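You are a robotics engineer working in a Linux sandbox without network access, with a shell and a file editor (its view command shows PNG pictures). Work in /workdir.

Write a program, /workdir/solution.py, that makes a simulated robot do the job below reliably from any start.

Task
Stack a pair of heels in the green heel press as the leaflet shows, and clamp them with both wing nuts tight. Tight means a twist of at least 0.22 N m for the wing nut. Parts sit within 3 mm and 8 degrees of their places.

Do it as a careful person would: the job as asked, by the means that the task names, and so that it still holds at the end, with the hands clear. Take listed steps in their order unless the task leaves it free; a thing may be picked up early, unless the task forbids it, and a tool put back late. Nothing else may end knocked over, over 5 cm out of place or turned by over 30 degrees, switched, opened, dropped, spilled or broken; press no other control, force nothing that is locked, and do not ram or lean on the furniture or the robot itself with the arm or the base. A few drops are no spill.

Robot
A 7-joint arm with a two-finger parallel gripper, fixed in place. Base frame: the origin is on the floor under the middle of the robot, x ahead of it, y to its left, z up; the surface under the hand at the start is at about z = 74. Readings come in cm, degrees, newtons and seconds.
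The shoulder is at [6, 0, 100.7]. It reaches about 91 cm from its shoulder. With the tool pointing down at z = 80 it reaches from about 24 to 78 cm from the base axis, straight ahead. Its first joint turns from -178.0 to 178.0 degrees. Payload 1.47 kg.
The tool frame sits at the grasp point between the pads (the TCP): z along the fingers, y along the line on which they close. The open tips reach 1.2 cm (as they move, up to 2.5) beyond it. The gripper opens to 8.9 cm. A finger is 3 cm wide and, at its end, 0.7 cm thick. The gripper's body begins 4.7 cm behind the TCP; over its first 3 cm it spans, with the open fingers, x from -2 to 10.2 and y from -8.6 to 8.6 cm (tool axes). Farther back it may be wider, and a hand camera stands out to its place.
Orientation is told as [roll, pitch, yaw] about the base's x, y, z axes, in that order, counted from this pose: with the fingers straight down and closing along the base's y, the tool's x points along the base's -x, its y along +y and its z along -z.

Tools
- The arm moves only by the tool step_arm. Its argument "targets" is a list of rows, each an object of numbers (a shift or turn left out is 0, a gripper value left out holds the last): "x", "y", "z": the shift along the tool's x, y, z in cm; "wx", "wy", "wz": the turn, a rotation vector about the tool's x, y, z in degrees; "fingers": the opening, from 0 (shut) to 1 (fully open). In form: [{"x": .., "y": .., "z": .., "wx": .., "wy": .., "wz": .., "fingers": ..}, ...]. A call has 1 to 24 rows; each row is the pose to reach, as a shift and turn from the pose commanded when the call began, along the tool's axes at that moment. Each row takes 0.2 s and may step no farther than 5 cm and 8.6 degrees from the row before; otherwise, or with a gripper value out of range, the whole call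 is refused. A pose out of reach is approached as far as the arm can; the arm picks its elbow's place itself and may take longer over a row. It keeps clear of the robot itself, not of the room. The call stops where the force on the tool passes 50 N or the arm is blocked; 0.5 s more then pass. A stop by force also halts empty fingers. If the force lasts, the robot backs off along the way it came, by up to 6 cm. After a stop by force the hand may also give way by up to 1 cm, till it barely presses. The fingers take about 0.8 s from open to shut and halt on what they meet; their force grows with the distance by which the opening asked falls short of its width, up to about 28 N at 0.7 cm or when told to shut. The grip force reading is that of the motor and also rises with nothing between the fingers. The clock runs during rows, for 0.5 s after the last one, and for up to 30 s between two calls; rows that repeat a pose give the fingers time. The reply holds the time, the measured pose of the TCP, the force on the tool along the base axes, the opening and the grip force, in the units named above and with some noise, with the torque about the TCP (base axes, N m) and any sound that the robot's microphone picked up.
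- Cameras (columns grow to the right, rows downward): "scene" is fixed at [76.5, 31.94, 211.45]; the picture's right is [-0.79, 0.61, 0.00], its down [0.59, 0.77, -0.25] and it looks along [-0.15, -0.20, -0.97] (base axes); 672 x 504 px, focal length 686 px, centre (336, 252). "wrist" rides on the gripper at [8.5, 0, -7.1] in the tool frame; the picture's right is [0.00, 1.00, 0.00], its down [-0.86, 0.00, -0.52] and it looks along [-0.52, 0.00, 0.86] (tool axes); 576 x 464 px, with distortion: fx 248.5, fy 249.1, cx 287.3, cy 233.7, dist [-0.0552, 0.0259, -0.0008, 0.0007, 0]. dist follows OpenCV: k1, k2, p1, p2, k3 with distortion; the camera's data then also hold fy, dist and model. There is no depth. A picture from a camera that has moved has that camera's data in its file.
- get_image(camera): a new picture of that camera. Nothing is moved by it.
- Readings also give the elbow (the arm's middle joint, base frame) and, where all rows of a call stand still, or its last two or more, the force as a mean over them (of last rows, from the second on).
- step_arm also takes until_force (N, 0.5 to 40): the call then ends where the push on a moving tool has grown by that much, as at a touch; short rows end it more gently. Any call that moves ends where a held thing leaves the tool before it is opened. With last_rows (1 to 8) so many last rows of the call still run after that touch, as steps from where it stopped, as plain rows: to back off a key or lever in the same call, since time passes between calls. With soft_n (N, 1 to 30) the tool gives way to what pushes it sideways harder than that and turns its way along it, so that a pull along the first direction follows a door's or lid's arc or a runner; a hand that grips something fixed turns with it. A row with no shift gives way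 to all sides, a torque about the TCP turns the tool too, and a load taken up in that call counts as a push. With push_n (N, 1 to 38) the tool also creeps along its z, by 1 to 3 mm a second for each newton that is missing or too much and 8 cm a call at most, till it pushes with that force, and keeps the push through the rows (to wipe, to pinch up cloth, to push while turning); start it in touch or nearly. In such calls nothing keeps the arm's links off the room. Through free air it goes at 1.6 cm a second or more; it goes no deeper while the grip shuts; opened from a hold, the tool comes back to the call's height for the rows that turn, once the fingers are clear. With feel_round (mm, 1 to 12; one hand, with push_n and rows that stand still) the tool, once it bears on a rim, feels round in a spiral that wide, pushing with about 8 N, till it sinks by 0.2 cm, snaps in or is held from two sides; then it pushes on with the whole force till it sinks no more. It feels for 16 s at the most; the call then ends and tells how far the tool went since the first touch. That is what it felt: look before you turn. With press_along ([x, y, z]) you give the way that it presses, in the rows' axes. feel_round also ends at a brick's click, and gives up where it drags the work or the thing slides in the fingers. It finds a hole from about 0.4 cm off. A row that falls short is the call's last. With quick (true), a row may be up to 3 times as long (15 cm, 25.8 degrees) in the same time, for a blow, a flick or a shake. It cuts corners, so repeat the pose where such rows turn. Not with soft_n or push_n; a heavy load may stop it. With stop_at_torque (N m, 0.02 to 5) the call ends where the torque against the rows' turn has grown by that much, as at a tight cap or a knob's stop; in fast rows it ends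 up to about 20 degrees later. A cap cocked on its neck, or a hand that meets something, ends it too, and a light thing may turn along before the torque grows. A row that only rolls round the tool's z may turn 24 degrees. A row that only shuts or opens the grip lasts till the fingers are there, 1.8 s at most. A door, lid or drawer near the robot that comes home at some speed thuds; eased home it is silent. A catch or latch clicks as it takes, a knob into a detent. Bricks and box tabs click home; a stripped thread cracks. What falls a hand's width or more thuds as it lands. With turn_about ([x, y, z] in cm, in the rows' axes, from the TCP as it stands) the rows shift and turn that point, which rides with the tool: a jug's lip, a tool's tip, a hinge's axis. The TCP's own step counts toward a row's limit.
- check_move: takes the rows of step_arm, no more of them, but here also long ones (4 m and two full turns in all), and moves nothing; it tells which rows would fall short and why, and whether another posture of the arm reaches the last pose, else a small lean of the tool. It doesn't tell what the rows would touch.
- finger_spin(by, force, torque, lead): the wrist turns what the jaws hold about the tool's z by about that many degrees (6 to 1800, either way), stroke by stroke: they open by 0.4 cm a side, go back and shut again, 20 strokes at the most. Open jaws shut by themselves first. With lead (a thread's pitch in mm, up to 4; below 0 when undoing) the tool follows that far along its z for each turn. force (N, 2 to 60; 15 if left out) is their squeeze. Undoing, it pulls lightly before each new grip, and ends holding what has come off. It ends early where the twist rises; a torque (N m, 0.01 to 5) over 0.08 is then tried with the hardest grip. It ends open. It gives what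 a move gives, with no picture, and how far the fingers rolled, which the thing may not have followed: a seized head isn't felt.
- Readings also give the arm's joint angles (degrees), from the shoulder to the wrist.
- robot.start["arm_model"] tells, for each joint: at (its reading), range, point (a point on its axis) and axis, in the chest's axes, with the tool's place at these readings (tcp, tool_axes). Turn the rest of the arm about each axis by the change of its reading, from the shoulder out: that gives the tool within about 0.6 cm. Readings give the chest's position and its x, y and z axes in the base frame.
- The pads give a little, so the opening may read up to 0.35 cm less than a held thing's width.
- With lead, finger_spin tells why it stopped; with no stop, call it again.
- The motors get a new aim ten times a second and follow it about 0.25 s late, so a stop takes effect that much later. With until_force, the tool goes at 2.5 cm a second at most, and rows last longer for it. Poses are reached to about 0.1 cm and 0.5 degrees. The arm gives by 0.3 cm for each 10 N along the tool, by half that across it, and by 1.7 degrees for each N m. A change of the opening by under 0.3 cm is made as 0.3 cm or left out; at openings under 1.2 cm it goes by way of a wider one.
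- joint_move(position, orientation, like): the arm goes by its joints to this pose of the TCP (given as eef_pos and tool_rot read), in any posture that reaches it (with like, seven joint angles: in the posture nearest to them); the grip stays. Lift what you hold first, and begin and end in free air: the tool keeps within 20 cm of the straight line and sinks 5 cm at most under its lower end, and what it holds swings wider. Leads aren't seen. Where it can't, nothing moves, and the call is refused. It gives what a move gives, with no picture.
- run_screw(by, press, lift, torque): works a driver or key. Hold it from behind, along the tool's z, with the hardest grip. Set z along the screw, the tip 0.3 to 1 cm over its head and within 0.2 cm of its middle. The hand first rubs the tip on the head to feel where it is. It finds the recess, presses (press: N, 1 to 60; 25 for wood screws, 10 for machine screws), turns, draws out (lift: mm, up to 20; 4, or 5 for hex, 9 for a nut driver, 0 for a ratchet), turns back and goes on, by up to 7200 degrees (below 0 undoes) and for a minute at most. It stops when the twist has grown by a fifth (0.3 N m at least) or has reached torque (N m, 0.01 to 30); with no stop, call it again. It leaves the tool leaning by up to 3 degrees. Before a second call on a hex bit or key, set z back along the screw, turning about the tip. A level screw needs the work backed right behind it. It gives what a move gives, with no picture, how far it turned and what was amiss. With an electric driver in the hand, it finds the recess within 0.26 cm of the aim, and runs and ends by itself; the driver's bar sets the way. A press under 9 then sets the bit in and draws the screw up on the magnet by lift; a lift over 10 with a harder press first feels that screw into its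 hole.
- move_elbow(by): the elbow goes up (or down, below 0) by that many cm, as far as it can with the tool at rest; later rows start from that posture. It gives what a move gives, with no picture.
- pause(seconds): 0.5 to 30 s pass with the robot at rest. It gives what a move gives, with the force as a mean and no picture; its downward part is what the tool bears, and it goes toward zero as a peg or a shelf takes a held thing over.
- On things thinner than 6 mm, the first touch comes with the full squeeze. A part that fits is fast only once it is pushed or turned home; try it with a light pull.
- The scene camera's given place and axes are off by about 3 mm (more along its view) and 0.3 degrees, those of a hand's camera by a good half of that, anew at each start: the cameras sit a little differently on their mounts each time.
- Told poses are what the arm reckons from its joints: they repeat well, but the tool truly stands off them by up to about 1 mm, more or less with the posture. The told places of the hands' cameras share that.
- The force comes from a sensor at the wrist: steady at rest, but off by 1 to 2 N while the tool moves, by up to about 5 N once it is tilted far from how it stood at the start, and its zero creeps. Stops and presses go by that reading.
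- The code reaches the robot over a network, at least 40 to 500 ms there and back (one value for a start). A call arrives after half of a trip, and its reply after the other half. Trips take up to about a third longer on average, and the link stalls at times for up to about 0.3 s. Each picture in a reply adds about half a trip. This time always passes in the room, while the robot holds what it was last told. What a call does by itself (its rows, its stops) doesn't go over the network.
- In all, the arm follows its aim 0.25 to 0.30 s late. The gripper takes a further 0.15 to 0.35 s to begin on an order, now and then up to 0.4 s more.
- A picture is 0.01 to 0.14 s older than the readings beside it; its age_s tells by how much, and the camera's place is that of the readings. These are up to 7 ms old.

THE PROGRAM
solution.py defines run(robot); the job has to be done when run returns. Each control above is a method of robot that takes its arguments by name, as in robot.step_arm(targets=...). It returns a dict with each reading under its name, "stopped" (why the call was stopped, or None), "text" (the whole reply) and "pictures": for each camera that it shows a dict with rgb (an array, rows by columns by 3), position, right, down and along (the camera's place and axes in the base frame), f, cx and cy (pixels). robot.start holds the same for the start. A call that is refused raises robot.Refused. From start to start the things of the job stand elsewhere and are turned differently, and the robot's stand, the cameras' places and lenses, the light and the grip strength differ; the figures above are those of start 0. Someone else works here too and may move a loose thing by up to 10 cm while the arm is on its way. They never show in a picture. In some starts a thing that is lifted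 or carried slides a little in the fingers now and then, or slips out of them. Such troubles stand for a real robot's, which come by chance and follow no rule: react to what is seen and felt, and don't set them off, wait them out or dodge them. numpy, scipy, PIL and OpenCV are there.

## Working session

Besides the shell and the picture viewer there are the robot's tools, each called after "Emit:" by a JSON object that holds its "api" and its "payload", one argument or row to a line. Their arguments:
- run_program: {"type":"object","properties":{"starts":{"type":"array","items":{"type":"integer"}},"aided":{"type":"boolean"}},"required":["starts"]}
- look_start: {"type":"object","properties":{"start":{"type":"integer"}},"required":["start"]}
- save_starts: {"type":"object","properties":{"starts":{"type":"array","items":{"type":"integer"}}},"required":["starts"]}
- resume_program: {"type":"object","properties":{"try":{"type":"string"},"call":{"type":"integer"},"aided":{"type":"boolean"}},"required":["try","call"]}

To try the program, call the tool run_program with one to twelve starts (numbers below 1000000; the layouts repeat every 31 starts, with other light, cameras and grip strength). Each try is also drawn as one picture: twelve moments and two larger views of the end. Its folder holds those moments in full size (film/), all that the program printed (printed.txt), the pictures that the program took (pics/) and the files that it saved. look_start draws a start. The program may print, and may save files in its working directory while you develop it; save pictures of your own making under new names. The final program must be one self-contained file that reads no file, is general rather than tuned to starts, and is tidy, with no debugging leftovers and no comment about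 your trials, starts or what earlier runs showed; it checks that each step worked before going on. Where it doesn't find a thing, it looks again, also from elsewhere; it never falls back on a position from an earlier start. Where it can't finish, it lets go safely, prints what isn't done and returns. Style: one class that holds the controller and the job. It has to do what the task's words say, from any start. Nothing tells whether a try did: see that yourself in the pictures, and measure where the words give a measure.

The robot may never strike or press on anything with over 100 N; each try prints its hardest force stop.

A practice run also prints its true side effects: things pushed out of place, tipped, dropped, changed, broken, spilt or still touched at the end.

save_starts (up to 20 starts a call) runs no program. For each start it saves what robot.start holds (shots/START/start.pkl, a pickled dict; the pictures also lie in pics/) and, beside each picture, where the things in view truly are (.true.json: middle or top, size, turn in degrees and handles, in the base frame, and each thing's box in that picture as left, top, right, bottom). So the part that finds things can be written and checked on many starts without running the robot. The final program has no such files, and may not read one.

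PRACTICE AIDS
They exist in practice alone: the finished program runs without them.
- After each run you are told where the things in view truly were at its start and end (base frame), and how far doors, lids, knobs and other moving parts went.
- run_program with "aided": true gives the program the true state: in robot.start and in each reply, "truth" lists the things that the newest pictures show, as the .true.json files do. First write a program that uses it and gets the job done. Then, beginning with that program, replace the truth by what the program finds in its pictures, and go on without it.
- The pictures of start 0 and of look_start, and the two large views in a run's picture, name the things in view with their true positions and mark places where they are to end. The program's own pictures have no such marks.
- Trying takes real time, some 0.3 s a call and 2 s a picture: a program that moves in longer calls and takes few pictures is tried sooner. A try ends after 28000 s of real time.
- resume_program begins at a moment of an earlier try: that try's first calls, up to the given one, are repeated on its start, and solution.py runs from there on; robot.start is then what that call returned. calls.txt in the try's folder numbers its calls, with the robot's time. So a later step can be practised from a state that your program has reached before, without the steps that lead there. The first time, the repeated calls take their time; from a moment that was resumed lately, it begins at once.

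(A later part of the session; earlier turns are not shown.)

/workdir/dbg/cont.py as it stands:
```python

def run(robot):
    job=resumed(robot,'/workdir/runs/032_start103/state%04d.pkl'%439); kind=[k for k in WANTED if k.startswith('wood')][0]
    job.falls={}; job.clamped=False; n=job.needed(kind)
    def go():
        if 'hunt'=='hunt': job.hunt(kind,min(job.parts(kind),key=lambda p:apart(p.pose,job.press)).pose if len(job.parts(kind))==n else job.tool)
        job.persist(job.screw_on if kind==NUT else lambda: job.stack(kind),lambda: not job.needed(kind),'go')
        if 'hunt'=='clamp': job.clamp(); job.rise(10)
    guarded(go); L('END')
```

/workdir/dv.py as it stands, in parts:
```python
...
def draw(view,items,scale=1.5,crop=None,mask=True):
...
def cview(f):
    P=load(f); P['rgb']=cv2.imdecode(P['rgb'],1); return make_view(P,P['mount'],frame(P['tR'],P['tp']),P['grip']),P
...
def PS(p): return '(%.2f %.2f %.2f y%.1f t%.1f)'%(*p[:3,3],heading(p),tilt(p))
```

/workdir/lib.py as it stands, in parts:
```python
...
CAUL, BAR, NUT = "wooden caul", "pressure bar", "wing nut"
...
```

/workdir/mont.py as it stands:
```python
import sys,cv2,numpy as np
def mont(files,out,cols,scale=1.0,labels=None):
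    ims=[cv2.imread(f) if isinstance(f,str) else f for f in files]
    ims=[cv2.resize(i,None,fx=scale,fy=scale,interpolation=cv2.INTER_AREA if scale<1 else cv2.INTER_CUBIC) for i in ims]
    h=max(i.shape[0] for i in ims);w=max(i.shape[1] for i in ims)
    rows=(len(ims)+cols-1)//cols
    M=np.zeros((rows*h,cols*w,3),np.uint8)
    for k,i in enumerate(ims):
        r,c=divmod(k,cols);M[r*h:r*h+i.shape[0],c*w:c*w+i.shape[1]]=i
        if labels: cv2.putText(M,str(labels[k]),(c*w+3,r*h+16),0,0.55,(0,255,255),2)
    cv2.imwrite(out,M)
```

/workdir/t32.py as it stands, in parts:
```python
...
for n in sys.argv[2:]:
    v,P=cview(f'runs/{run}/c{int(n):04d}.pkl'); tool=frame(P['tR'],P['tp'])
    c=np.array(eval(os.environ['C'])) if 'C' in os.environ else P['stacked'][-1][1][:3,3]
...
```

```bash
cd /workdir && sed -n '/#466 /,/#482 /p' runs/049_start207/log.txt | cut -c1-260 | sed 's/press_along.*\]}//' ; echo; sed -n '/#714 /,/#730 /p' runs/049_start207/log.txt | cut -c1-220; echo; for d in runs/049_start20*; do grep -A3 "feel \[" $d/log.txt | grep "until_force': 10" | cut -c1-230; done
```

```text
      #466 step (1, {'fingers': 0.0})  t922 [45.0, -30.11, 76.78] [-0.4, 0.1, 0.7] F[-0.4, 0.5, 0.7] T[-0.03, -0.03, 0.0] w1.68 
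      #467 step (5, {'y': -0.03, 'z': -4.5})  t924 [44.99, -30.13, 81.33] [-0.4, 0.1, 0.7] F[-0.2, 0.3, 0.2] T[-0.02, -0.02, 0.0] w1.68 
      #468 picture
    grip wing nut [0.31 0.08 2.99] up [ 0.02 -0.   -1.  ] x [ 1.   -0.    0.02] shift 0.41 final True agree 0.74 
      #469 join   t931 [43.25, -52.21, 90.11] [0.1, 0.0, -79.7] F[-0.1, 0.2, 0.2] T[-0.02, -0.01, 0.0] w1.68  q [ -56   37    2   76   -1   67 -154] dq 2
      #470 step (3, {'x': -0.39, 'y': -0.12, 'z': 3.69, 'wx': 0.11, 'wy': 1.42})  t933 [43.21, -52.63, 86.38] [-0.1, 1.2, -79.7] F[-0.1, 0.4, 0.2] T[-0.05, -0.01, 0.0] w1.68 
      #471 picture
    grip wing nut [0.36 0.11 3.05] up [ 0.04  0.   -1.  ] x [1.   0.   0.04] shift 0.12 final True agree 0.84 
      #472 step (2, {'x': -0.07, 'y': -0.04, 'z': 0.3, 'wx': -0.35, 'wy': 0.82, 'wz': -0.21})  t934 [43.17, -52.66, 86.1] [0.1, 2.2, -79.2] F[-0.2, 0.4, 0.1] T[-0.05, -0.02, 0.0] w1.68 
      #473 step (17, {'x': -0.05, 'z': 1.22}) {'until_force': 3} t936 [43.18, -52.69, 86.08] [0.1, 2.1, -79.2] F[0.2, 0.1, 1.0] T[-0.03, 0.02, 0.0] w1.68 stopped in row 4: the force on the tool changed by as much as was aske
      #474 step (3, {}) {'push_n': 6, 'feel_round': 3, ' t945 [43.19, -52.45, 85.71] [-0.3, 2.5, -79.9] F[-0.7, 0.5, 0.9] T[-0.02, -0.04, 0.01] w1.68 stopped in row 3: it sank an
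  feel [0.0, 0.28, -0.38] dz -0.37 stopped in row 3: it sank and bears again, or is held from t
      #475 step (2, {'x': 0.06, 'z': -1.43})  t946 [43.17, -52.32, 86.38] [-0.5, 2.8, -79.9] F[2.1, -1.8, -9.4] T[-0.12, -0.04, 0.01] w0.38 
      #476 step (1, {'fingers': 0.25})  t948 [43.17, -52.32, 86.38] [-0.5, 2.8, -79.9] F[-0.1, 0.3, 0.6] T[-0.03, -0.01, 0.0] w2.20 
MISHAP the wing nut slipped out of the fingers
      #477 step (5, {'x': 0.24, 'y': -0.04, 'z': -4.99})  t950 [43.16, -52.4, 92.14] [-0.2, 2.3, -79.9] F[0.0, 0.6, 0.5] T[-0.07, 0.0, 0.0] w2.20 
      #478 picture
      #479 join   t957 [38.69, -51.8, 91.25] [0.0, -0.1, -0.1] F[-0.1, 0.2, 0.6] T[-0.02, -0.01, -0.01] w2.20  q [-58  30   1  85   0  65 123] dq 1
      #480 step (1, {'fingers': 1.0})  t959 [38.71, -51.79, 91.28] [0.0, -0.1, -0.1] F[0.0, 0.3, 0.6] T[-0.03, 0.01, 0.0] w8.89 
      #481 picture
      #482 join   t963 [39.82, -54.65, 91.32] [-0.1, 0.0, 40.0] F[-0.1, -0.1, 0.7] T[0.04, -0.02, 0.01] w8.89  q [-56  37  -4  74   2  69  80] dq 2

      #714 picture
HUNT wing nut views 4 (43.21 -52.20 82.26 y100.2 t0.8) cpu 19  call 714
      #715 join   t1500 [43.23, -52.2, 92.08] [-0.8, -0.4, 100.1] F[0.7, 0.0, 0.1] T[0.01, 0.12, 0.02] w8.86  q [-52  37  -4  73   3  70  24] dq 2
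      #716 picture
  grasp wing nut (43.21 -52.20 82.26 y100.2 t0.8) tool y-80 lean 1 span 1.6 open 3.1 cost -5 final True 
      #717 step (3, {'x': 0.05, 'y': 0.1, 'z': 3.45, 'wx': -0.19, 'wy': -0.1, 'wz': -0.11, 'fingers': 0.35})  t1503 [43.15, -52.29, 88.66] [-0.3, -0.7, 100.2] F[0.6, -0.2, 0.1] T[0.05, 0.1, 0.01] w3.08 
      #718 step (1, {'fingers': 0.35})  t1504 [43.16, -52.29, 88.67] [-0.3, -0.7, 100.2] F[0.5, -0.3, 0.1] T[0.06, 0.08, 0.01] w3.08 
      #719 step (10, {'z': 3.24, 'wx': 0.31, 'wy': 0.2}) {'until_force': 4} t1507 [43.14, -52.21, 85.37] [-0.8, -0.6, 100.2] F[0.5, 0.1, 0.3] T[-0.01, 0.08, 0.01] w3.08 
      #720 step (2, {'x': 0.03, 'y': -0.03, 'z': 0.24, 'wx': -0.19, 'wy': 0.1})  t1508 [43.13, -52.23, 85.18] [-0.8, -0.6, 100.2] F[0.8, 0.0, 0.2] T[0.01, 0.13, 0.02] w3.08 
      #721 step (1, {'fingers': 0.0})  t1510 [43.11, -52.22, 85.19] [-0.6, -0.1, 100.2] F[-1.6, 1.3, 1.0] T[0.01, 0.14, 0.03] w1.68 
      #722 step (4, {'y': -0.05, 'z': -4.5})  t1512 [43.21, -52.26, 89.71] [-0.5, -0.2, 100.2] F[0.6, 0.0, 0.3] T[0.02, 0.1, 0.01] w0.00 stopped in row 4: the held thing left the tool; the commanded pose is 
      #723 step (1, {'fingers': 0.25})  t1514 [43.2, -52.26, 89.72] [-0.5, -0.3, 100.2] F[0.6, -0.1, 0.2] T[0.02, 0.1, 0.01] w2.20 
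MISHAP the wing nut slipped out of the fingers
      #724 step (5, {'x': -0.03, 'y': -0.04, 'z': -5.0})  t1515 [43.16, -52.21, 94.77] [-0.5, -0.3, 100.2] F[0.7, 0.2, 0.3] T[-0.01, 0.12, 0.02] w2.20 
      #725 picture
      #726 join   t1518 [39.27, -54.33, 91.23] [0.1, -0.3, 28.0] F[0.6, -0.2, -0.1] T[0.03, 0.1, 0.02] w2.20  q [-58  36  -1  76   1  68  93] dq 1
      #727 step (1, {'fingers': 1.0})  t1520 [39.27, -54.34, 91.24] [0.1, -0.3, 28.1] F[0.6, -0.1, 0.1] T[0.02, 0.1, 0.01] w8.89 
      #728 picture
      #729 join   t1524 [41.51, -56.41, 91.22] [0.1, -0.2, 67.9] F[0.6, 0.0, 0.3] T[0.0, 0.1, 0.02] w8.89  q [-58  44   1  62   0  74  54] dq 2
      #730 step (1, {'fingers': 1.0})  t1525 [41.5, -56.4, 91.24] [0.1, -0.2, 67.7] F[0.6, 0.0, 0.3] T[0.0, 0.1, 0.02] w8.89 

      #425 step (14, {'y': -0.04, 'z': -1.0}) {'until_force': 10} t771 [62.37, -1.76, 84.95] [-1.8, -0.8, 78.2] F[-1.2, -2.5, 0.8] T[0.12, 0.22, 0.01] w1.65 stopped in row 12: the force on the tool changed by as much as was ask
      #536 step (14, {'x': -0.02, 'y': -0.03, 'z': -1.0}) {'until_force': 10} t1028 [41.38, -1.7, 84.94] [-1.6, -1.2, 77.7] F[1.1, -1.5, -0.1] T[0.25, 0.16, -0.01] w1.71 stopped in row 9: the force on the tool changed by as much a
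      #413 step (14, {'x': 0.04, 'z': -1.0}) {'until_force': 10} t894 [62.48, -1.29, 84.82] [-0.8, 2.1, 78.3] F[1.1, -3.1, 0.2] T[0.03, 0.08, -0.03] w1.69 stopped in row 11: the force on the tool changed by as much as was ask
      #481 step (14, {'x': 0.03, 'z': -1.0}) {'until_force': 10} t1039 [41.51, -1.32, 84.94] [-0.9, 1.4, 77.9] F[1.1, -1.5, 0.7] T[0.05, 0.05, 0.01] w1.61 stopped in row 9: the force on the tool changed by as much as was aske
      #605 step (14, {'y': -0.04, 'z': -1.0}) {'until_force': 10} t1169 [46.38, 3.44, 84.9] [-2.3, 0.1, 84.5] F[-0.9, -3.3, 1.2] T[0.02, -0.11, 0.06] w1.70 stopped in row 9: the force on the tool changed by as much as was aske
      #630 step (14, {'x': 0.04, 'z': -1.0}) {'until_force': 10} t1221 [67.52, 3.59, 84.85] [0.0, 2.4, 83.1] F[-4.2, -1.6, -0.7] T[0.0, -0.03, 0.0] w1.66 stopped in row 13: the force on the tool changed by as much as was ask
      #506 step (14, {'y': -0.03, 'z': -1.0}) {'until_force': 10} t904 [61.55, -28.29, 84.83] [-1.5, 1.2, 52.8] F[2.0, -1.8, -1.3] T[-0.03, -0.05, 0.04] w1.60 stopped in row 12: the force on the tool changed by as much as was ask
      #591 step (14, {'z': -1.0}) {'until_force': 10} t1077 [61.48, -7.39, 84.88] [-1.0, 0.7, 72.2] F[1.9, -1.2, -1.3] T[-0.03, -0.03, 0.04] w1.60 stopped in row 12: the force on the tool changed by as much as was ask
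      #496 step (14, {'y': -0.05, 'z': -1.0}) {'until_force': 10} t897 [61.38, 12.84, 85.0] [-3.1, -0.7, 92.6] F[6.9, 0.3, -0.7] T[-0.03, 0.18, 0.03] w1.64 stopped in row 9: the force on the tool changed by as much as was aske
      #554 step (14, {'y': -0.04, 'z': -1.0}) {'until_force': 10} t1003 [61.52, -8.23, 84.93] [-2.0, 0.3, 71.0] F[4.4, -1.1, -0.5] T[-0.03, 0.22, 0.02] w1.72 stopped in row 10: the force on the tool changed by as much as was ask
      #568 step (14, {'y': -0.03, 'z': -1.0}) {'until_force': 10} t997 [61.38, -8.62, 84.91] [-1.4, 0.0, 71.7] F[0.8, -0.2, -0.1] T[0.03, 0.07, -0.01] w1.60 stopped in row 9: the force on the tool changed by as much as was aske
      #655 step (14, {'y': -0.04, 'z': -1.0}) {'until_force': 10} t1153 [61.41, 12.53, 84.87] [-2.0, 0.0, 92.9] F[1.1, -0.2, 0.1] T[0.04, 0.04, -0.04] w1.73 stopped in row 12: the force on the tool changed by as much as was ask
      #352 step (14, {'x': 0.03, 'z': -1.0}) {'until_force': 10} t691 [62.54, -6.12, 84.89] [-0.1, 1.6, 73.7] F[0.0, -1.7, 0.0] T[-0.12, 0.03, -0.01] w1.61 stopped in row 12: the force on the tool changed by as much as was ask
      #392 step (14, {'x': 0.03, 'z': -1.0}) {'until_force': 10} t779 [41.54, -6.26, 84.89] [-0.6, 1.7, 69.9] F[3.8, -0.5, -0.8] T[-0.08, 0.09, 0.0] w1.61 stopped in row 8: the force on the tool changed by as much as was aske
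      #393 step (14, {'y': -0.05, 'z': -1.0}) {'until_force': 10} t781 [28.33, -37.32, 84.88] [-2.9, -0.3, 20.7] F[-2.3, 0.2, 1.6] T[-0.01, 0.05, -0.04] w1.71 stopped in row 10: the force on the tool changed by as much as was ask
      #478 step (14, {'y': -0.04, 'z': -1.0}) {'until_force': 10} t808 [41.42, 8.76, 84.88] [-2.1, 0.7, 93.6] F[0.6, 0.0, -0.1] T[-0.01, 0.0, 0.01] w1.59 stopped in row 8: the force on the tool changed by as much as was aske
      #545 step (14, {'z': -1.0}) {'until_force': 10} t929 [62.47, 8.74, 84.88] [-1.0, 0.9, 88.1] F[2.5, -1.0, -0.7] T[0.02, -0.01, 0.01] w1.59 stopped in row 11: the force on the tool changed by as much as was ask
      #354 step (14, {'x': 0.03, 'z': -1.0}) {'until_force': 10} t608 [3.65, -36.5, 84.91] [-0.8, 1.8, -13.7] F[0.5, -2.6, -0.5] T[-0.04, -0.14, 0.0] w1.59 stopped in row 9: the force on the tool changed by as much as was aske
      #449 step (14, {'y': -0.04, 'z': -1.0}) {'until_force': 10} t787 [3.54, -57.44, 85.06] [-2.1, 0.4, -12.4] F[-0.2, -3.3, -0.9] T[-0.02, -0.07, -0.02] w1.73 stopped in row 11: the force on the tool changed by as much as was as
```

```bash
cd /workdir && cat > t35.py <<'E'
import sys
from dv import *
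run=sys.argv[1]; ims=[]
for n in sys.argv[2:]:
    v,P=cview(f'runs/{run}/c{int(n):04d}.pkl')
    items=[it for it in list(P['loose'])+list(P['stacked']) if it[0]==NUT]
    print(n,[PS(it[1]) for it in P['loose']])
    ims.append(draw(v,items,0.7,None,False)); cv2.putText(ims[-1],n,(5,20),0,.6,(0,255,255),2)
while len(ims)%3: ims.append(ims[0]*0)
cv2.imwrite('v/a.png',np.vstack([np.hstack(ims[i:i+3]) for i in range(0,len(ims),3)]))
E
ls runs/049_start207/c0{49,50,51}*.pkl | xargs -n1 basename | tr '\n' ' '; python3 t35.py 049_start207 490 492 494 496 498 501 504 507 511 2>&1 | tail -12
```

```text
c0490.pkl c0492.pkl c0494.pkl c0496.pkl c0498.pkl c0500.pkl c0502.pkl c0504.pkl c0506.pkl c0509.pkl c0511.pkl c0513.pkl c0516.pkl c0518.pkl 496 ['(21.99 -22.88 74.80 y-48.2 t90.0)']
498 []
Traceback (most recent call last):
  File "/workdir/t35.py", line 5, in <module>
    v,P=cview(f'runs/{run}/c{int(n):04d}.pkl')
        ~~~~~^^^^^^^^^^^^^^^^^^^^^^^^^^^^^^^^^
  File "/workdir/dv.py", line 68, in cview
    P=load(f); P['rgb']=cv2.imdecode(P['rgb'],1); return make_view(P,P['mount'],frame(P['tR'],P['tp']),P['grip']),P
  File "/workdir/dv.py", line 6, in load
    def load(f): return pickle.load(open(f,'rb'))
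                                    ~~~~^^^^^^^^
FileNotFoundError: [Errno 2] No such file or directory: 'runs/049_start207/c0501.pkl'
```

```bash
cd /workdir && python3 t35.py 049_start207 490 492 494 496 498 500 502 504 506 2>&1 | tail -12
```

```text
490 []
492 ['(43.19 -52.25 82.27 y100.4 t0.3)']
494 ['(21.99 -22.88 74.80 y-48.2 t90.0)']
496 ['(21.99 -22.88 74.80 y-48.2 t90.0)']
498 []
500 []
502 ['(49.91 -55.50 74.80 y129.7 t90.0)']
504 []
506 []
```

View /workdir/v/a.png

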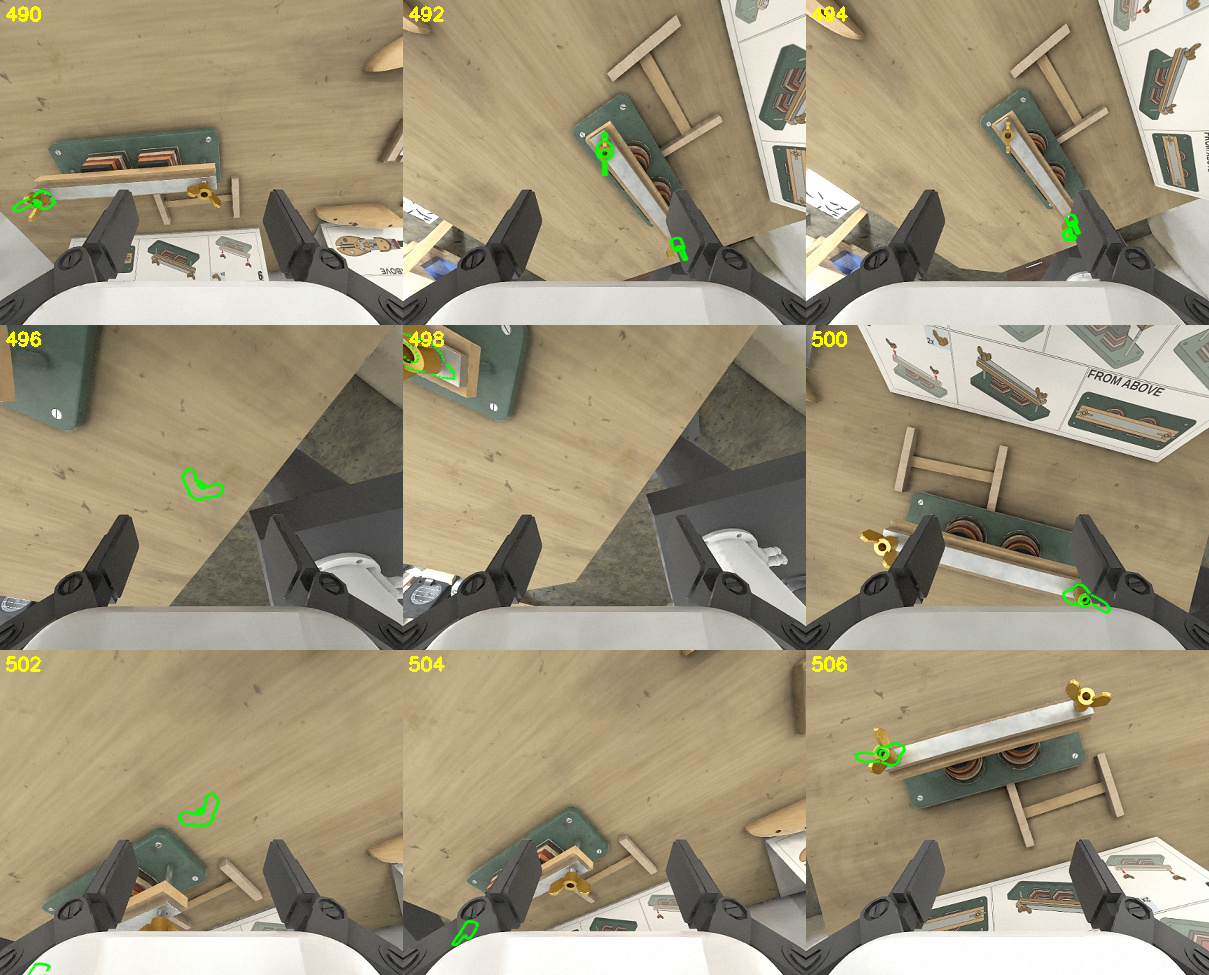

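```bash
cd /workdir && cat src/e_grasps.py && cat dbg/trace.py && cat cont.sh
```

```text
# ----------------------------------------------------------------------------- grasps

HOVER = 7.0
TIP_GAP = 0.08
OUT_LEAN, BACK_LEAN, SELF_RIGHTING = 63, 32, 28
FREE_RUNNING, SNUG, TIGHT = 0.09, 0.2, 0.42
LEAD_IN, SEATED, ROUND_THE_WINGS, WING_PLAY = 0.33, 0.07, 5.8, 10
SEARCH_OFFSETS = np.r_[[[0, 0]], circle((0, 0), 0.16, 6), circle((0, 0), 0.3, 9)]


def solids_of(kind, pose):
    return [solid(carry(pose, piece)) for piece in MODELS[kind].pieces]


def pinch(base, yaw, lean, roll, span, low, cost, final=False):
    """A grasp round the origin of `base`, with the lowest point of the pads `low` above it.

    `span` is the part's width between the pads at their first touch.
    A `final` grasp is one that is good enough to mount the part with.
    """
    tip = tip_reach(span)
    tool = hand(yaw, lean) @ turn(X, roll) @ shift(PAD_HALF * np.clip(lean / 36, -1, 1), 0, -tip)
    pads = box((-PAD_HALF, PAD_HALF), (-span / 2 - 0.72, span / 2 + 0.72), (tip,))
    tool = base @ raised(tool, low - carry(tool, pads)[:, 2].min())
    return SimpleNamespace(tool=tool, span=span, final=final,
                           cost=cost + 0.25 * abs(lean) + 0.5 * abs(roll))


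def biting(grasps, points):
    """The grasps whose pads reach well down over the places at which they first touch a part."""
    kept = []
    for grasp in grasps:
        x, y, z = carry(inverse(grasp.tool), points).T
        depth = tip_reach(grasp.span) - z
        y, depth = (values[(abs(x) < PAD_HALF) & (depth > 0)] for values in (y, depth))
        bite = min(depth[side > side.max() - 0.04].max() for side in (y, -y)) if len(y) else 0
        grasp.cost += 40 * max(0, 0.48 - bite) + 25 * (0.72 - min(bite, 1.3))
        kept += [grasp] * bool(bite > 0.22)
    return kept


def layer_grasps(kind, pose, low):
    """Across a heel layer from breast to back, from side to side or from a corner."""
    model = MODELS[kind]
    rim = model.top[:, :2]
    back_centre = np.array([0, BREAST_Y + model.length - model.width / 2])
    ways = [((0, 0), 90, 0), ((0, 0.2), 0, 3)]
    for corner in model.outline[:2]:
        towards = back_centre - corner
        ways.append((back_centre, np.degrees(np.arctan2(towards[1], towards[0])), 8))
    grasps = []
    for (through, way, cost), skew in product(ways, (0, -10, 10, -20, 20)):
        if abs(skew) > 10 and cost < 8:
            continue
        base = shift(*through) @ turn(Z, way + skew)
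        local = carry(inverse(base), level(rim, 0))
        touched = local[abs(local[:, 1]) < PAD_HALF + 0.3, 0]
        base = pose @ base @ shift((touched.max() + touched.min()) / 2)
        for yaw, lean in product((-90, 90), (0, 12, 25, 36, 48) if abs(skew) <= 10 else (0,)):
            grasps.append(pinch(base, yaw, lean, 0, np.ptp(touched), low,
                                cost + 0.6 * abs(skew), way == 90 and lean <= 12))
    return biting(grasps, carry(pose, model.top[:, :3]))


def bar_grasps(kind, pose, low):
    """Across the caul or the bar, best a little off its middle, so that one hole stays in view."""
    model = MODELS[kind]
    grasps = []
    for yaw, along, lean, roll in product((0, 180), range(-8, 9, 2), (0, 12, 25, 36),
                                          (0, -6, 6, -12, 12, -20, 20)):
        deeper = 0.32 - 0.4 * model.thickness + 0.85 * (model.width + 0.72) * np.radians(abs(roll))
        grasps.append(pinch(pose @ turn(Z, yaw) @ shift(along), 0, lean, roll, model.width,
                            min(low - deeper, 0.3),
                            2.5 * abs(along - 2) + 0.7 * abs(roll) + 20 * (low - TIP_GAP),
                            abs(along) < 5))
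    return grasps


def is_rolled(pose):
    """Whether a nut lies with one wing up and the other on the bench."""
    return abs(pose[2, 0]) > 0.15


def nut_grasps(pose, low):
    """By the hub if it stands; if it lies, by the wing tips, so that it can be stood up."""
    if tilt(pose) < 45:
        return [pinch(pose, yaw + skew, lean, 0, WING_SPAN if yaw % 180 else 2 * HUB_RADIUS,
                      low if yaw % 180 or lean else 0.3, 0.6 * abs(skew) + yaw % 180 / 20,
                      not (yaw % 180 or lean or skew))
                for yaw, skew, lean in product((0, 90, 180, 270), (0, -12, 12), (0, 15, 30, 45))]
    under = under_nut(pose)
    grasps = [pinch(under, yaw + skew, lean, 0, 2.3 + 0.04 * abs(skew), low, 15 + 0.6 * abs(skew))
              for yaw, skew, lean in product((0, 180), (0, -12, 12), (0, 15, 30, 45))
              if tilt(pose) < 160]
    if not is_rolled(pose):
        ways = [(90, lean, 0.45) for lean in (OUT_LEAN, 55, 45, 32, 15, 0)]
        ways += [(-90, -10, -0.2), (-90, 0, -0.15)] + [(-90, lean, 0.45) for lean in (15, 30, 45)]
        for yaw, lean, back in ways:
            left = max(tilt(pose) - (lean + BACK_LEAN if yaw > 0 else OUT_LEAN - lean), 0)
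            grasps.append(pinch(under @ shift(y=-back), yaw, lean, 0, WING_SPAN, low,
                                0.8 * min(left, 30) - 0.25 * abs(lean), left < SELF_RIGHTING))
    return grasps


def makeshift_grasps(kind, pose, low):
    """From any side and on any bit of a part, for where there is little room."""
    points = carry(pose, MODELS[kind].skin)
    under = shift(*points.mean(0)[:2], points[:, 2].min())
    grasps = []
    for yaw, lean, roll, back in product(range(0, 360, 15), range(-45, 61, 15), (0, -8, 8),
                                         (0, 1, 2, -1, -2)):
        base = under @ turn(Z, yaw) @ shift(back)
        local = carry(inverse(pinch(base, 0, lean, 0, 3, low, 0).tool), points)
        local = local[(abs(local[:, 0]) < PAD_HALF) & (local[:, 2] < tip_reach(3))]
        if len(local) < 6:
            continue
        left, right = local[local[:, 1].argsort()[[0, -1]]]
        span, middle = right[1] - left[1], (right[1] + left[1]) / 2
        if 0.75 < span < FULL_OPENING - 1 and span * abs(roll) < 26:
            slant = np.hypot(*(right - left)[::2]) / span
            grasps.append(pinch(base @ shift(y=-middle), 0, lean, roll, span, low,
                                25 + 8 * abs(back) + 35 * slant))
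    return grasps if kind == NUT else biting(grasps, points)


def ways_to_rest(kind):
    """How a part may be set down on a place: its pose when let go, its pose at rest, a cost."""
    ways = [(UPRIGHT, UPRIGHT, 0)]
    if kind == NUT:
        for side, rock in product((-1, 1), (8, 16, 22, SELF_RIGHTING)):
            rim = shift(y=-side * HUB_RADIUS)
            ways.append((rim @ turn(X, side * rock) @ inverse(rim), UPRIGHT, 3 * rock))
        return ways + [(rest @ turn(Z, half), rest, 500)
                       for rest, half in product((ON_ITS_SIDE, WINGS_DOWN), (0, 180))]
    for way, rock in product(range(0, 360, 45 if kind in LAYERS else 180), (10, 20, 35, 50, 65)):
        rocked = turn(Z, way) @ turn(X, rock) @ turn(Z, -way)
        ways.append((raised(rocked, -heights(kind, rocked).min()), UPRIGHT, 100 + 5 * rock))
    return ways


def releases(kind, grip, opening):
    """Ways to lay a gripped part down properly: a cost, the tool's pose and the part's rest."""
    ways = []
    for release, rest, cost in ways_to_rest(kind):
        tool = release @ inverse(grip)
        drop = max(0, 0.05 - carry(tool, finger_probes(opening))[:, 2].min())
        if tool[2, 2] < -0.4 and drop < (0.7 if kind == NUT else 1.2):
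            ways.append((cost + 60 * drop, raised(tool, drop), rest))
    return sorted(ways, key=lambda way: way[0])[:None if kind == NUT else 3]


def release_as_held(kind, grip, opening):
    """The way to put a part down with the hand upright, however it sits in the fingers."""
    points = np.r_[finger_probes(opening), carry(grip, MODELS[kind].skin)]
    tool = shift(*-(TOOL_DOWN @ grip)[:2, 3], points[:, 2].max()) @ TOOL_DOWN
    return 0, tool, tool @ grip


def grasps_for(kind, pose, low=TIP_GAP):
    if kind == NUT:
        return nut_grasps(pose, low)
    return (layer_grasps if kind in LAYERS else bar_grasps)(kind, pose, low)


def finger_gap(tool, opening, obstacles):
    return gaps(carry(tool, finger_probes(opening)), obstacles).min()


def tip_height(tool, opening):
    """How far the fingertips are above the bench."""
    return carry(tool, finger_probes(opening))[:, 2].min() - BENCH_Z


def arm_gap(joints, obstacles):
    balls = arm_balls(joints)
    return (np.minimum(gaps(balls[:, :3], obstacles), balls[:, 2] - BENCH_Z) - balls[:, 3]).min()


def working_posture(tool, obstacles, hover=HOVER):
    """A posture for a tool pose that is clear of everything and can be come down to, or None."""
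    above = posture(raised(tool, hover))
    joints = None if above is None else posture(tool, above)
    if joints is None or abs(joints - above)[1::2].max() > 30 or strain(joints) > 90:
        return None
    return joints if min(arm_gap(joints, obstacles), arm_gap(above, obstacles)) > 0.3 else None


def bearing(pose):
    """The direction in which a place lies from the shoulder."""
    x, y, _ = pose[:3, 3] - SHOULDER
    return np.degrees(np.arctan2(y, x))


def on_stud(stud, roll, height=0.0):
    """The tool pose that holds a nut on a stud by its hub, the wrist rolled clockwise by `roll`."""
    above = BAR_TOP - STUD_TOP + 0.45 + height + tip_reach(2 * HUB_RADIUS)
    return shift(*carry(stud, (0, 0, above))) @ hand(bearing(stud) - roll)


def entry_height(kind, seat, press):
    """How far above its seat a part meets the tips of its pins or studs."""
    return press[2, 3] + (PIN_TOP if kind in LAYERS else STUD_TOP) - seat[2, 3]




# ======================= debugging wrapper (not part of the final program)
import pickle, traceback, time as _time
np.set_printoptions(suppress=True,precision=2,linewidth=200)
LOG=open('log.txt','w')
def L(*a): print(*a,file=LOG,flush=True)
def PS(p): return '(%.2f %.2f %.2f y%.1f t%.1f)'%(*p[:3,3],heading(p),tilt(p))
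class Rec:
    def __init__(s,robot): s._r=robot; s.start=robot.start; s.Refused=robot.Refused; s.n=0; s.truth={}; s.pics=0; s.last=robot.start; s.q=robot.start.get('joint angles')
    def __getattr__(s,name):
        f=getattr(s._r,name)
        def call(**kw):
            s.n+=1
            try: d=f(**kw)
            except Exception as e: L('   #%d %s REFUSED %s'%(s.n,name,e),s.q,np.array(kw.get('like',0)),np.array(kw.get('position',0))); raise
            s.last=d; s.q=d.get('joint angles',s.q)
            for ln in d['text'].split('\n'):
                if 'sound' in ln or 'heard' in ln: L('SOUND',s.n,ln)
            if name!='get_image':
                o={k:v for k,v in kw.items() if k not in('targets','position','orientation','like')}
                t=kw.get('targets'); 
                L('      #%d %s %s %s t%.0f %s %s F%s T%s w%.2f %s'%(s.n,name[:4],(len(t),{k:round(v,2) for k,v in t[-1].items() if abs(v)>.02 or k=='fingers'}) if t else '',o or '',d['time'],d['eef_pos'],d['tool_rot'],d['wrist_force'],d['wrist_torque'],d['grip_width'],(d['stopped'] or '')[:70]),*(('q',np.round(d['joint angles']).astype(int),'dq %.0f'%abs(np.array(d['joint angles'])-kw['like']).max()) if 'like' in kw else ()))
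            return d
        return call
class Traced(HeelPressJob):
    def __init__(s,r): super().__init__(r); JOB[0]=s
    def picture(s):
        v=super().picture(); d=s.robot.last; P=dict(d['pictures']['wrist']); P['rgb']=cv2.imencode('.png',P['rgb'])[1]
        P.update(tp=s.tool[:3,3],tR=s.tool[:3,:3],grip=s.opening,truth=d.get('truth'),mount=s.mount,press=s.press,held=s.held and (s.held.kind,s.held.grip),
                 loose=[(p.kind,p.pose) for p in s.loose],stacked=[(p.kind,p.pose) for p in s.stacked],leaflets=s.leaflets,rack=s.rack)
        pickle.dump(P,open('c%04d.pkl'%s.robot.n,'wb')); L('      #%d picture'%s.robot.n); s.truth=d.get('truth') or []
        return v
    def err(s,kind,pose):
        m=MODELS[kind]; c=carry(pose,(0,0,1.15) if kind==NUT else (0,BREAST_Y+m.length/2 if kind in LAYERS else 0,m.thickness/2))
        T=[t for t in getattr(s,'truth',[]) if t['name']==kind]
        if not T: return ''
        t=min(T,key=lambda t:np.linalg.norm(c-t['centre'])); return 'err %s yaw %.0f/%s tilt %.0f/%s'%(c-t['centre'],heading(pose),t['yaw'],tilt(pose),t['tilt'])
    def check_grip(s):
        r=super().check_grip(); h=s.held; v=untwist(h.grip@(turn(X,180) if h.kind!=NUT else np.eye(4)))
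        L('    grip',h.kind,h.grip[:3,3],'up',h.grip[:3,2],'x',h.grip[:3,0],'shift %.2f'%r,'final',h.final,'agree %.2f'%AG[0],s.err(h.kind,s.tool@h.grip)); return r
    def close_on(s,part,g):
        L('  grasp',part.kind,PS(part.pose),'tool y%.0f lean %.0f'%(heading(g.tool),180-tilt(g.tool)),'span %.1f open %.1f cost %.0f final %s'%(g.span,g.opening,g.cost,g.final),s.err(part.kind,part.pose)); return super().close_on(part,g)
    def stroke(s,nut,t,a):
        g=nut.gap; r=super().stroke(nut,t,a); L('  stroke x%.0f T%.2f gap %.3f->%.3f'%(nut.stud[0,3],t,g,nut.gap),r); return r
    def settle_caul(s):
        L('SETTLE'); super().settle_caul()
    def feel_for_hole(s):
        z=s.tool[2,3]; super().feel_for_hole(); L('  feel',s.robot.last.get('the tool went since the first touch'),'dz %.2f'%(s.tool[2,3]-z),(s.robot.last['stopped'] or '')[:60])
    def release_at(s,pose,*a):
        L('  set down',PS(pose)); return super().release_at(pose,*a)
    def survey(s):
        L('press',PS(s.press),'mount',untwist(s.mount),'leaflets',[PS(l) for l in s.leaflets]); super().survey()
        L('known',[p.kind[:4] for p in s.loose],'rack',s.rack is not None and PS(s.rack)); cv2.imwrite('bare.png',((s.bare[::-1]+1)*127).astype(np.uint8))
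    def save(s):
        st={k:v for k,v in vars(s).items() if k not in('robot','truth')}
        st['loose']=[SimpleNamespace(**{**vars(p),'views':[]}) for p in s.loose]
        pickle.dump(st,open('state%04d.pkl'%s.robot.n,'wb'))
    def fetch(s,kind):
        L('FETCH',kind,'at call',s.robot.n,'cpu %.0f'%_time.process_time()); s.save(); return super().fetch(kind)
AG=[0]; _fih=fit_in_hand
def fit_in_hand(*a):
    r=_fih(*a); AG[0]=r[1]; return r
class Mishap(Exception):
    def __init__(s,m): L('MISHAP',m); super().__init__(m)
_sf=spot_fallen
def spot_fallen(views,kind,*a):
    t=_time.process_time(); r=_sf(views,kind,*a); L('HUNT',kind,'views',len(views),r is not None and PS(r),'cpu %.0f'%(_time.process_time()-t),r is not None and JOB[0].err(kind,r),'call',JOB[0].robot.n); return r
JOB=[None]
def run(robot):
    job=Traced(Rec(robot))
    try: job.run()
    except Exception: L(traceback.format_exc()); print(traceback.format_exc()[-200:])
    L('END cpu %.0f'%_time.process_time())
def resumed(robot,path):
    job=Traced(Rec(robot)); st=pickle.load(open(path,'rb'))
    for k in('tool','joints','opening','force','torque'): st.pop(k,None)
    vars(job).update(st); [setattr(p,'fallen',getattr(p,'fallen',False)) for p in job.loose]; [setattr(p,'snags',0) for p in job.stacked]; job.trail=[]; job.clutter=st.get('clutter',job.bare<-1); job.robot.n=int(path[-8:-4]); return job
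def guarded(f):
    try: f()
    except Exception: L(traceback.format_exc()[-900:]); print(traceback.format_exc()[-150:])
#!/bin/bash
# usage: cont.sh RUN STATE KINDPREFIX [hunt]  -> solution.py that goes on with that kind from a saved state
cat > dbg/cont.py <<EOT

def run(robot):
    job=resumed(robot,'/workdir/runs/$1/state%04d.pkl'%$2); kind=[k for k in WANTED if k.startswith('$3')][0]
    job.falls={}; job.clamped=False; n=job.needed(kind)
    def go():
        if '$4'=='hunt': job.hunt(kind,min(job.parts(kind),key=lambda p:apart(p.pose,job.press)).pose if len(job.parts(kind))==n else job.tool)
        job.persist(job.screw_on if kind==NUT else lambda: job.stack(kind),lambda: not job.needed(kind),'go')
        if '$4'=='clamp': job.clamp(); job.rise(10)
    guarded(go); L('END')
EOT
./mk.sh dbg/trace.py dbg/cont.py
```

```bash
cd /workdir && sed -n 1,283p src/a_geometry.py | grep -n "^def \|^[A-Z_, ]* = " | cut -c1-150; cat ed.py; cat dbg/drop.py | head -60; cat dbg/e25.py | head -30
```

```text
18:X, Y, Z = 0, 1, 2
19:UP = np.array([0.0, 0.0, 1.0])
22:def rotations(axis, radians):
33:def frame(axes, origin=(0, 0, 0)):
39:def shift(x=0.0, y=0.0, z=0.0):
43:def turn(axis, degrees):
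47:def twist(values):
52:def untwist(pose):
56:def inverse(pose):
60:def carry(pose, points):
64:def raised(pose, height):
68:def heading(pose):
72:def tilt(pose):
76:def apart(first, second):
81:def alike(first, second, distance=2.5, angle=14):
87:def unit(vectors):
91:def box(xs, ys, zs):
95:def arc(centre, radius, first, last, count):
100:def circle(centre, radius, count=12):
104:def level(outline, height):
108:def prism(outline, bottom, top):
112:def rectangle(half_x, half_y):
118:BENCH_Z = 74.0
119:SHOULDER = np.array([6.0, 0.0, 100.7])
120:UPPER_ARM = np.array([5.25, 0.0, 29.3])
121:FOREARM = np.array([-7.75, 0.0, 34.25])
122:HAND = np.array([-7.6, 0.0, 24.68])
123:FLANGE_TO_TOOL = np.diag([-1.0, -1.0, 1.0])
124:TOOL_DOWN = turn(Y, 180)
125:JOINT_RANGE = np.array([[-168, 168], [-70, 112], [-80, 80], [34, 184],
127:FULL_OPENING = 8.89
128:PAD_HALF = 1.55
129:CAMERA_AT = np.array([8.5, 0.0, -7.1])
130:CAMERA_LOOK = np.array([-0.518, 0.0, 0.855])
133:def hand(yaw, lean=0.0):
138:def links(joints):
150:def forward(joints):
154:def postures(tool):
181:def strain(joints):
189:def posture(tool, near=None):
200:def tool_path(first, last):
205:def path_length(route):
210:def tip_reach(opening):
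215:def finger_pieces(opening):
231:def finger_probes(opening):
246:LINK_BALLS = (
260:def arm_balls(joints):
266:def solid(points):
273:def bundle(solids):
278:def gaps(points, bundled):
def sub(path,*pairs):
    path='/workdir/src/'+path if '/' not in path else path
    s=open(path).read()
    for a,b in pairs:
        if isinstance(a,tuple):
            i=s.index(a[0]); j=s.index(a[1],i) if a[1] else len(s); s=s[:i]+b+s[j:]
        else:
            assert s.count(a)==1,(path,a,s.count(a)); s=s.replace(a,b)
    open(path,'w').write(s)

class Stop(Exception): pass
class Dropper(Traced):
    chance_of_drop=.4; kinds=list(WANTED); do_clamp=True
    def maybe_drop(s,seat,entry):
        key=(s.held.kind,s.needed(s.held.kind))
        if key in s.dropped or key[0] not in s.kinds: return
        s.dropped.add(key); r=s.rng
        if r.random()>(s.chance_of_drop if key[0] in LAYERS else .9): return
        if r.random()<.5: off=np.r_[r.normal(0,.35,2),r.uniform(.6,2)]; rot=r.normal(0,4,3)
        else: off=np.r_[r.uniform(-5,5,2),r.uniform(3.5,6)]; rot=np.r_[r.normal(0,7,2),r.uniform(-35,35)]
        if key[0] in LAYERS and abs(off[:2]).max()>1.5: off[2]+=2
        pose=shift(*off)@raised(seat,entry)@twist(np.r_[0,0,0,rot])
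        s.glide(raised(s.tool,max(off[2]-1.5,0.1))); s.glide(pose@inverse(s.held.grip))
        lost=s.held; L('DROP',lost.kind,off,rot); s.let_go(2.5); s.falls[lost.kind]=s.tool@lost.grip; raise Mishap('dropped on purpose')
    def line_up(s,seat,height):
        s.maybe_drop(seat,height-.8); return super().line_up(seat,height)
    def hunt(s,kind,place):
        s.save(); L('hunt starts',kind,s.robot.n); super().hunt(kind,place)
        if not s.all_known(kind): L("HUNT FAILED",s.robot.n)
    def persist(s,*a):
        s.tries=0; return super().persist(*a)
    def recover(s):
        s.tries+=1
        if s.tries>6: raise Stop('too many mishaps')
        super().recover()
    def clamp(s):
        if s.do_clamp: return super().clamp()
        s.clamped=True
def run(robot):
    job=Dropper(Rec(robot)); job.dropped=set(); job.rng=np.random.default_rng(int(robot.start['pictures']['scene']['rgb'].sum()))
    guarded(job.run); L('END cpu %.0f'%_time.process_time())


def run(robot):
    job=resumed(robot,'/workdir/runs/027_start65/state0444.pkl')
    def go():
        b=job.stacked[-1]; b.gap=.179; b.roll=job.wrist_roll()-10; b.pose=raised(b.stud,-.8)
        stud=max([job.press@shift(x,0,STUD_TOP) for x in (-STUD_X,STUD_X)],key=lambda s:apart(s,job.tool))
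        tool=frame(Rotation.from_euler('z',67.7,degrees=True).as_matrix(),(41.5,-1.5,84.6))@TOOL_DOWN
        roll=(bearing(tool)-heading(tool)+180)%360-180; L('roll',roll)
        job.stacked.append(SimpleNamespace(kind=NUT,stud=stud,pose=raised(stud,-.8),gap=.054,roll=roll-10,snags=0))
        job.clamped=False; job.clamp(); job.rise(15)
    guarded(go); L('END')
```

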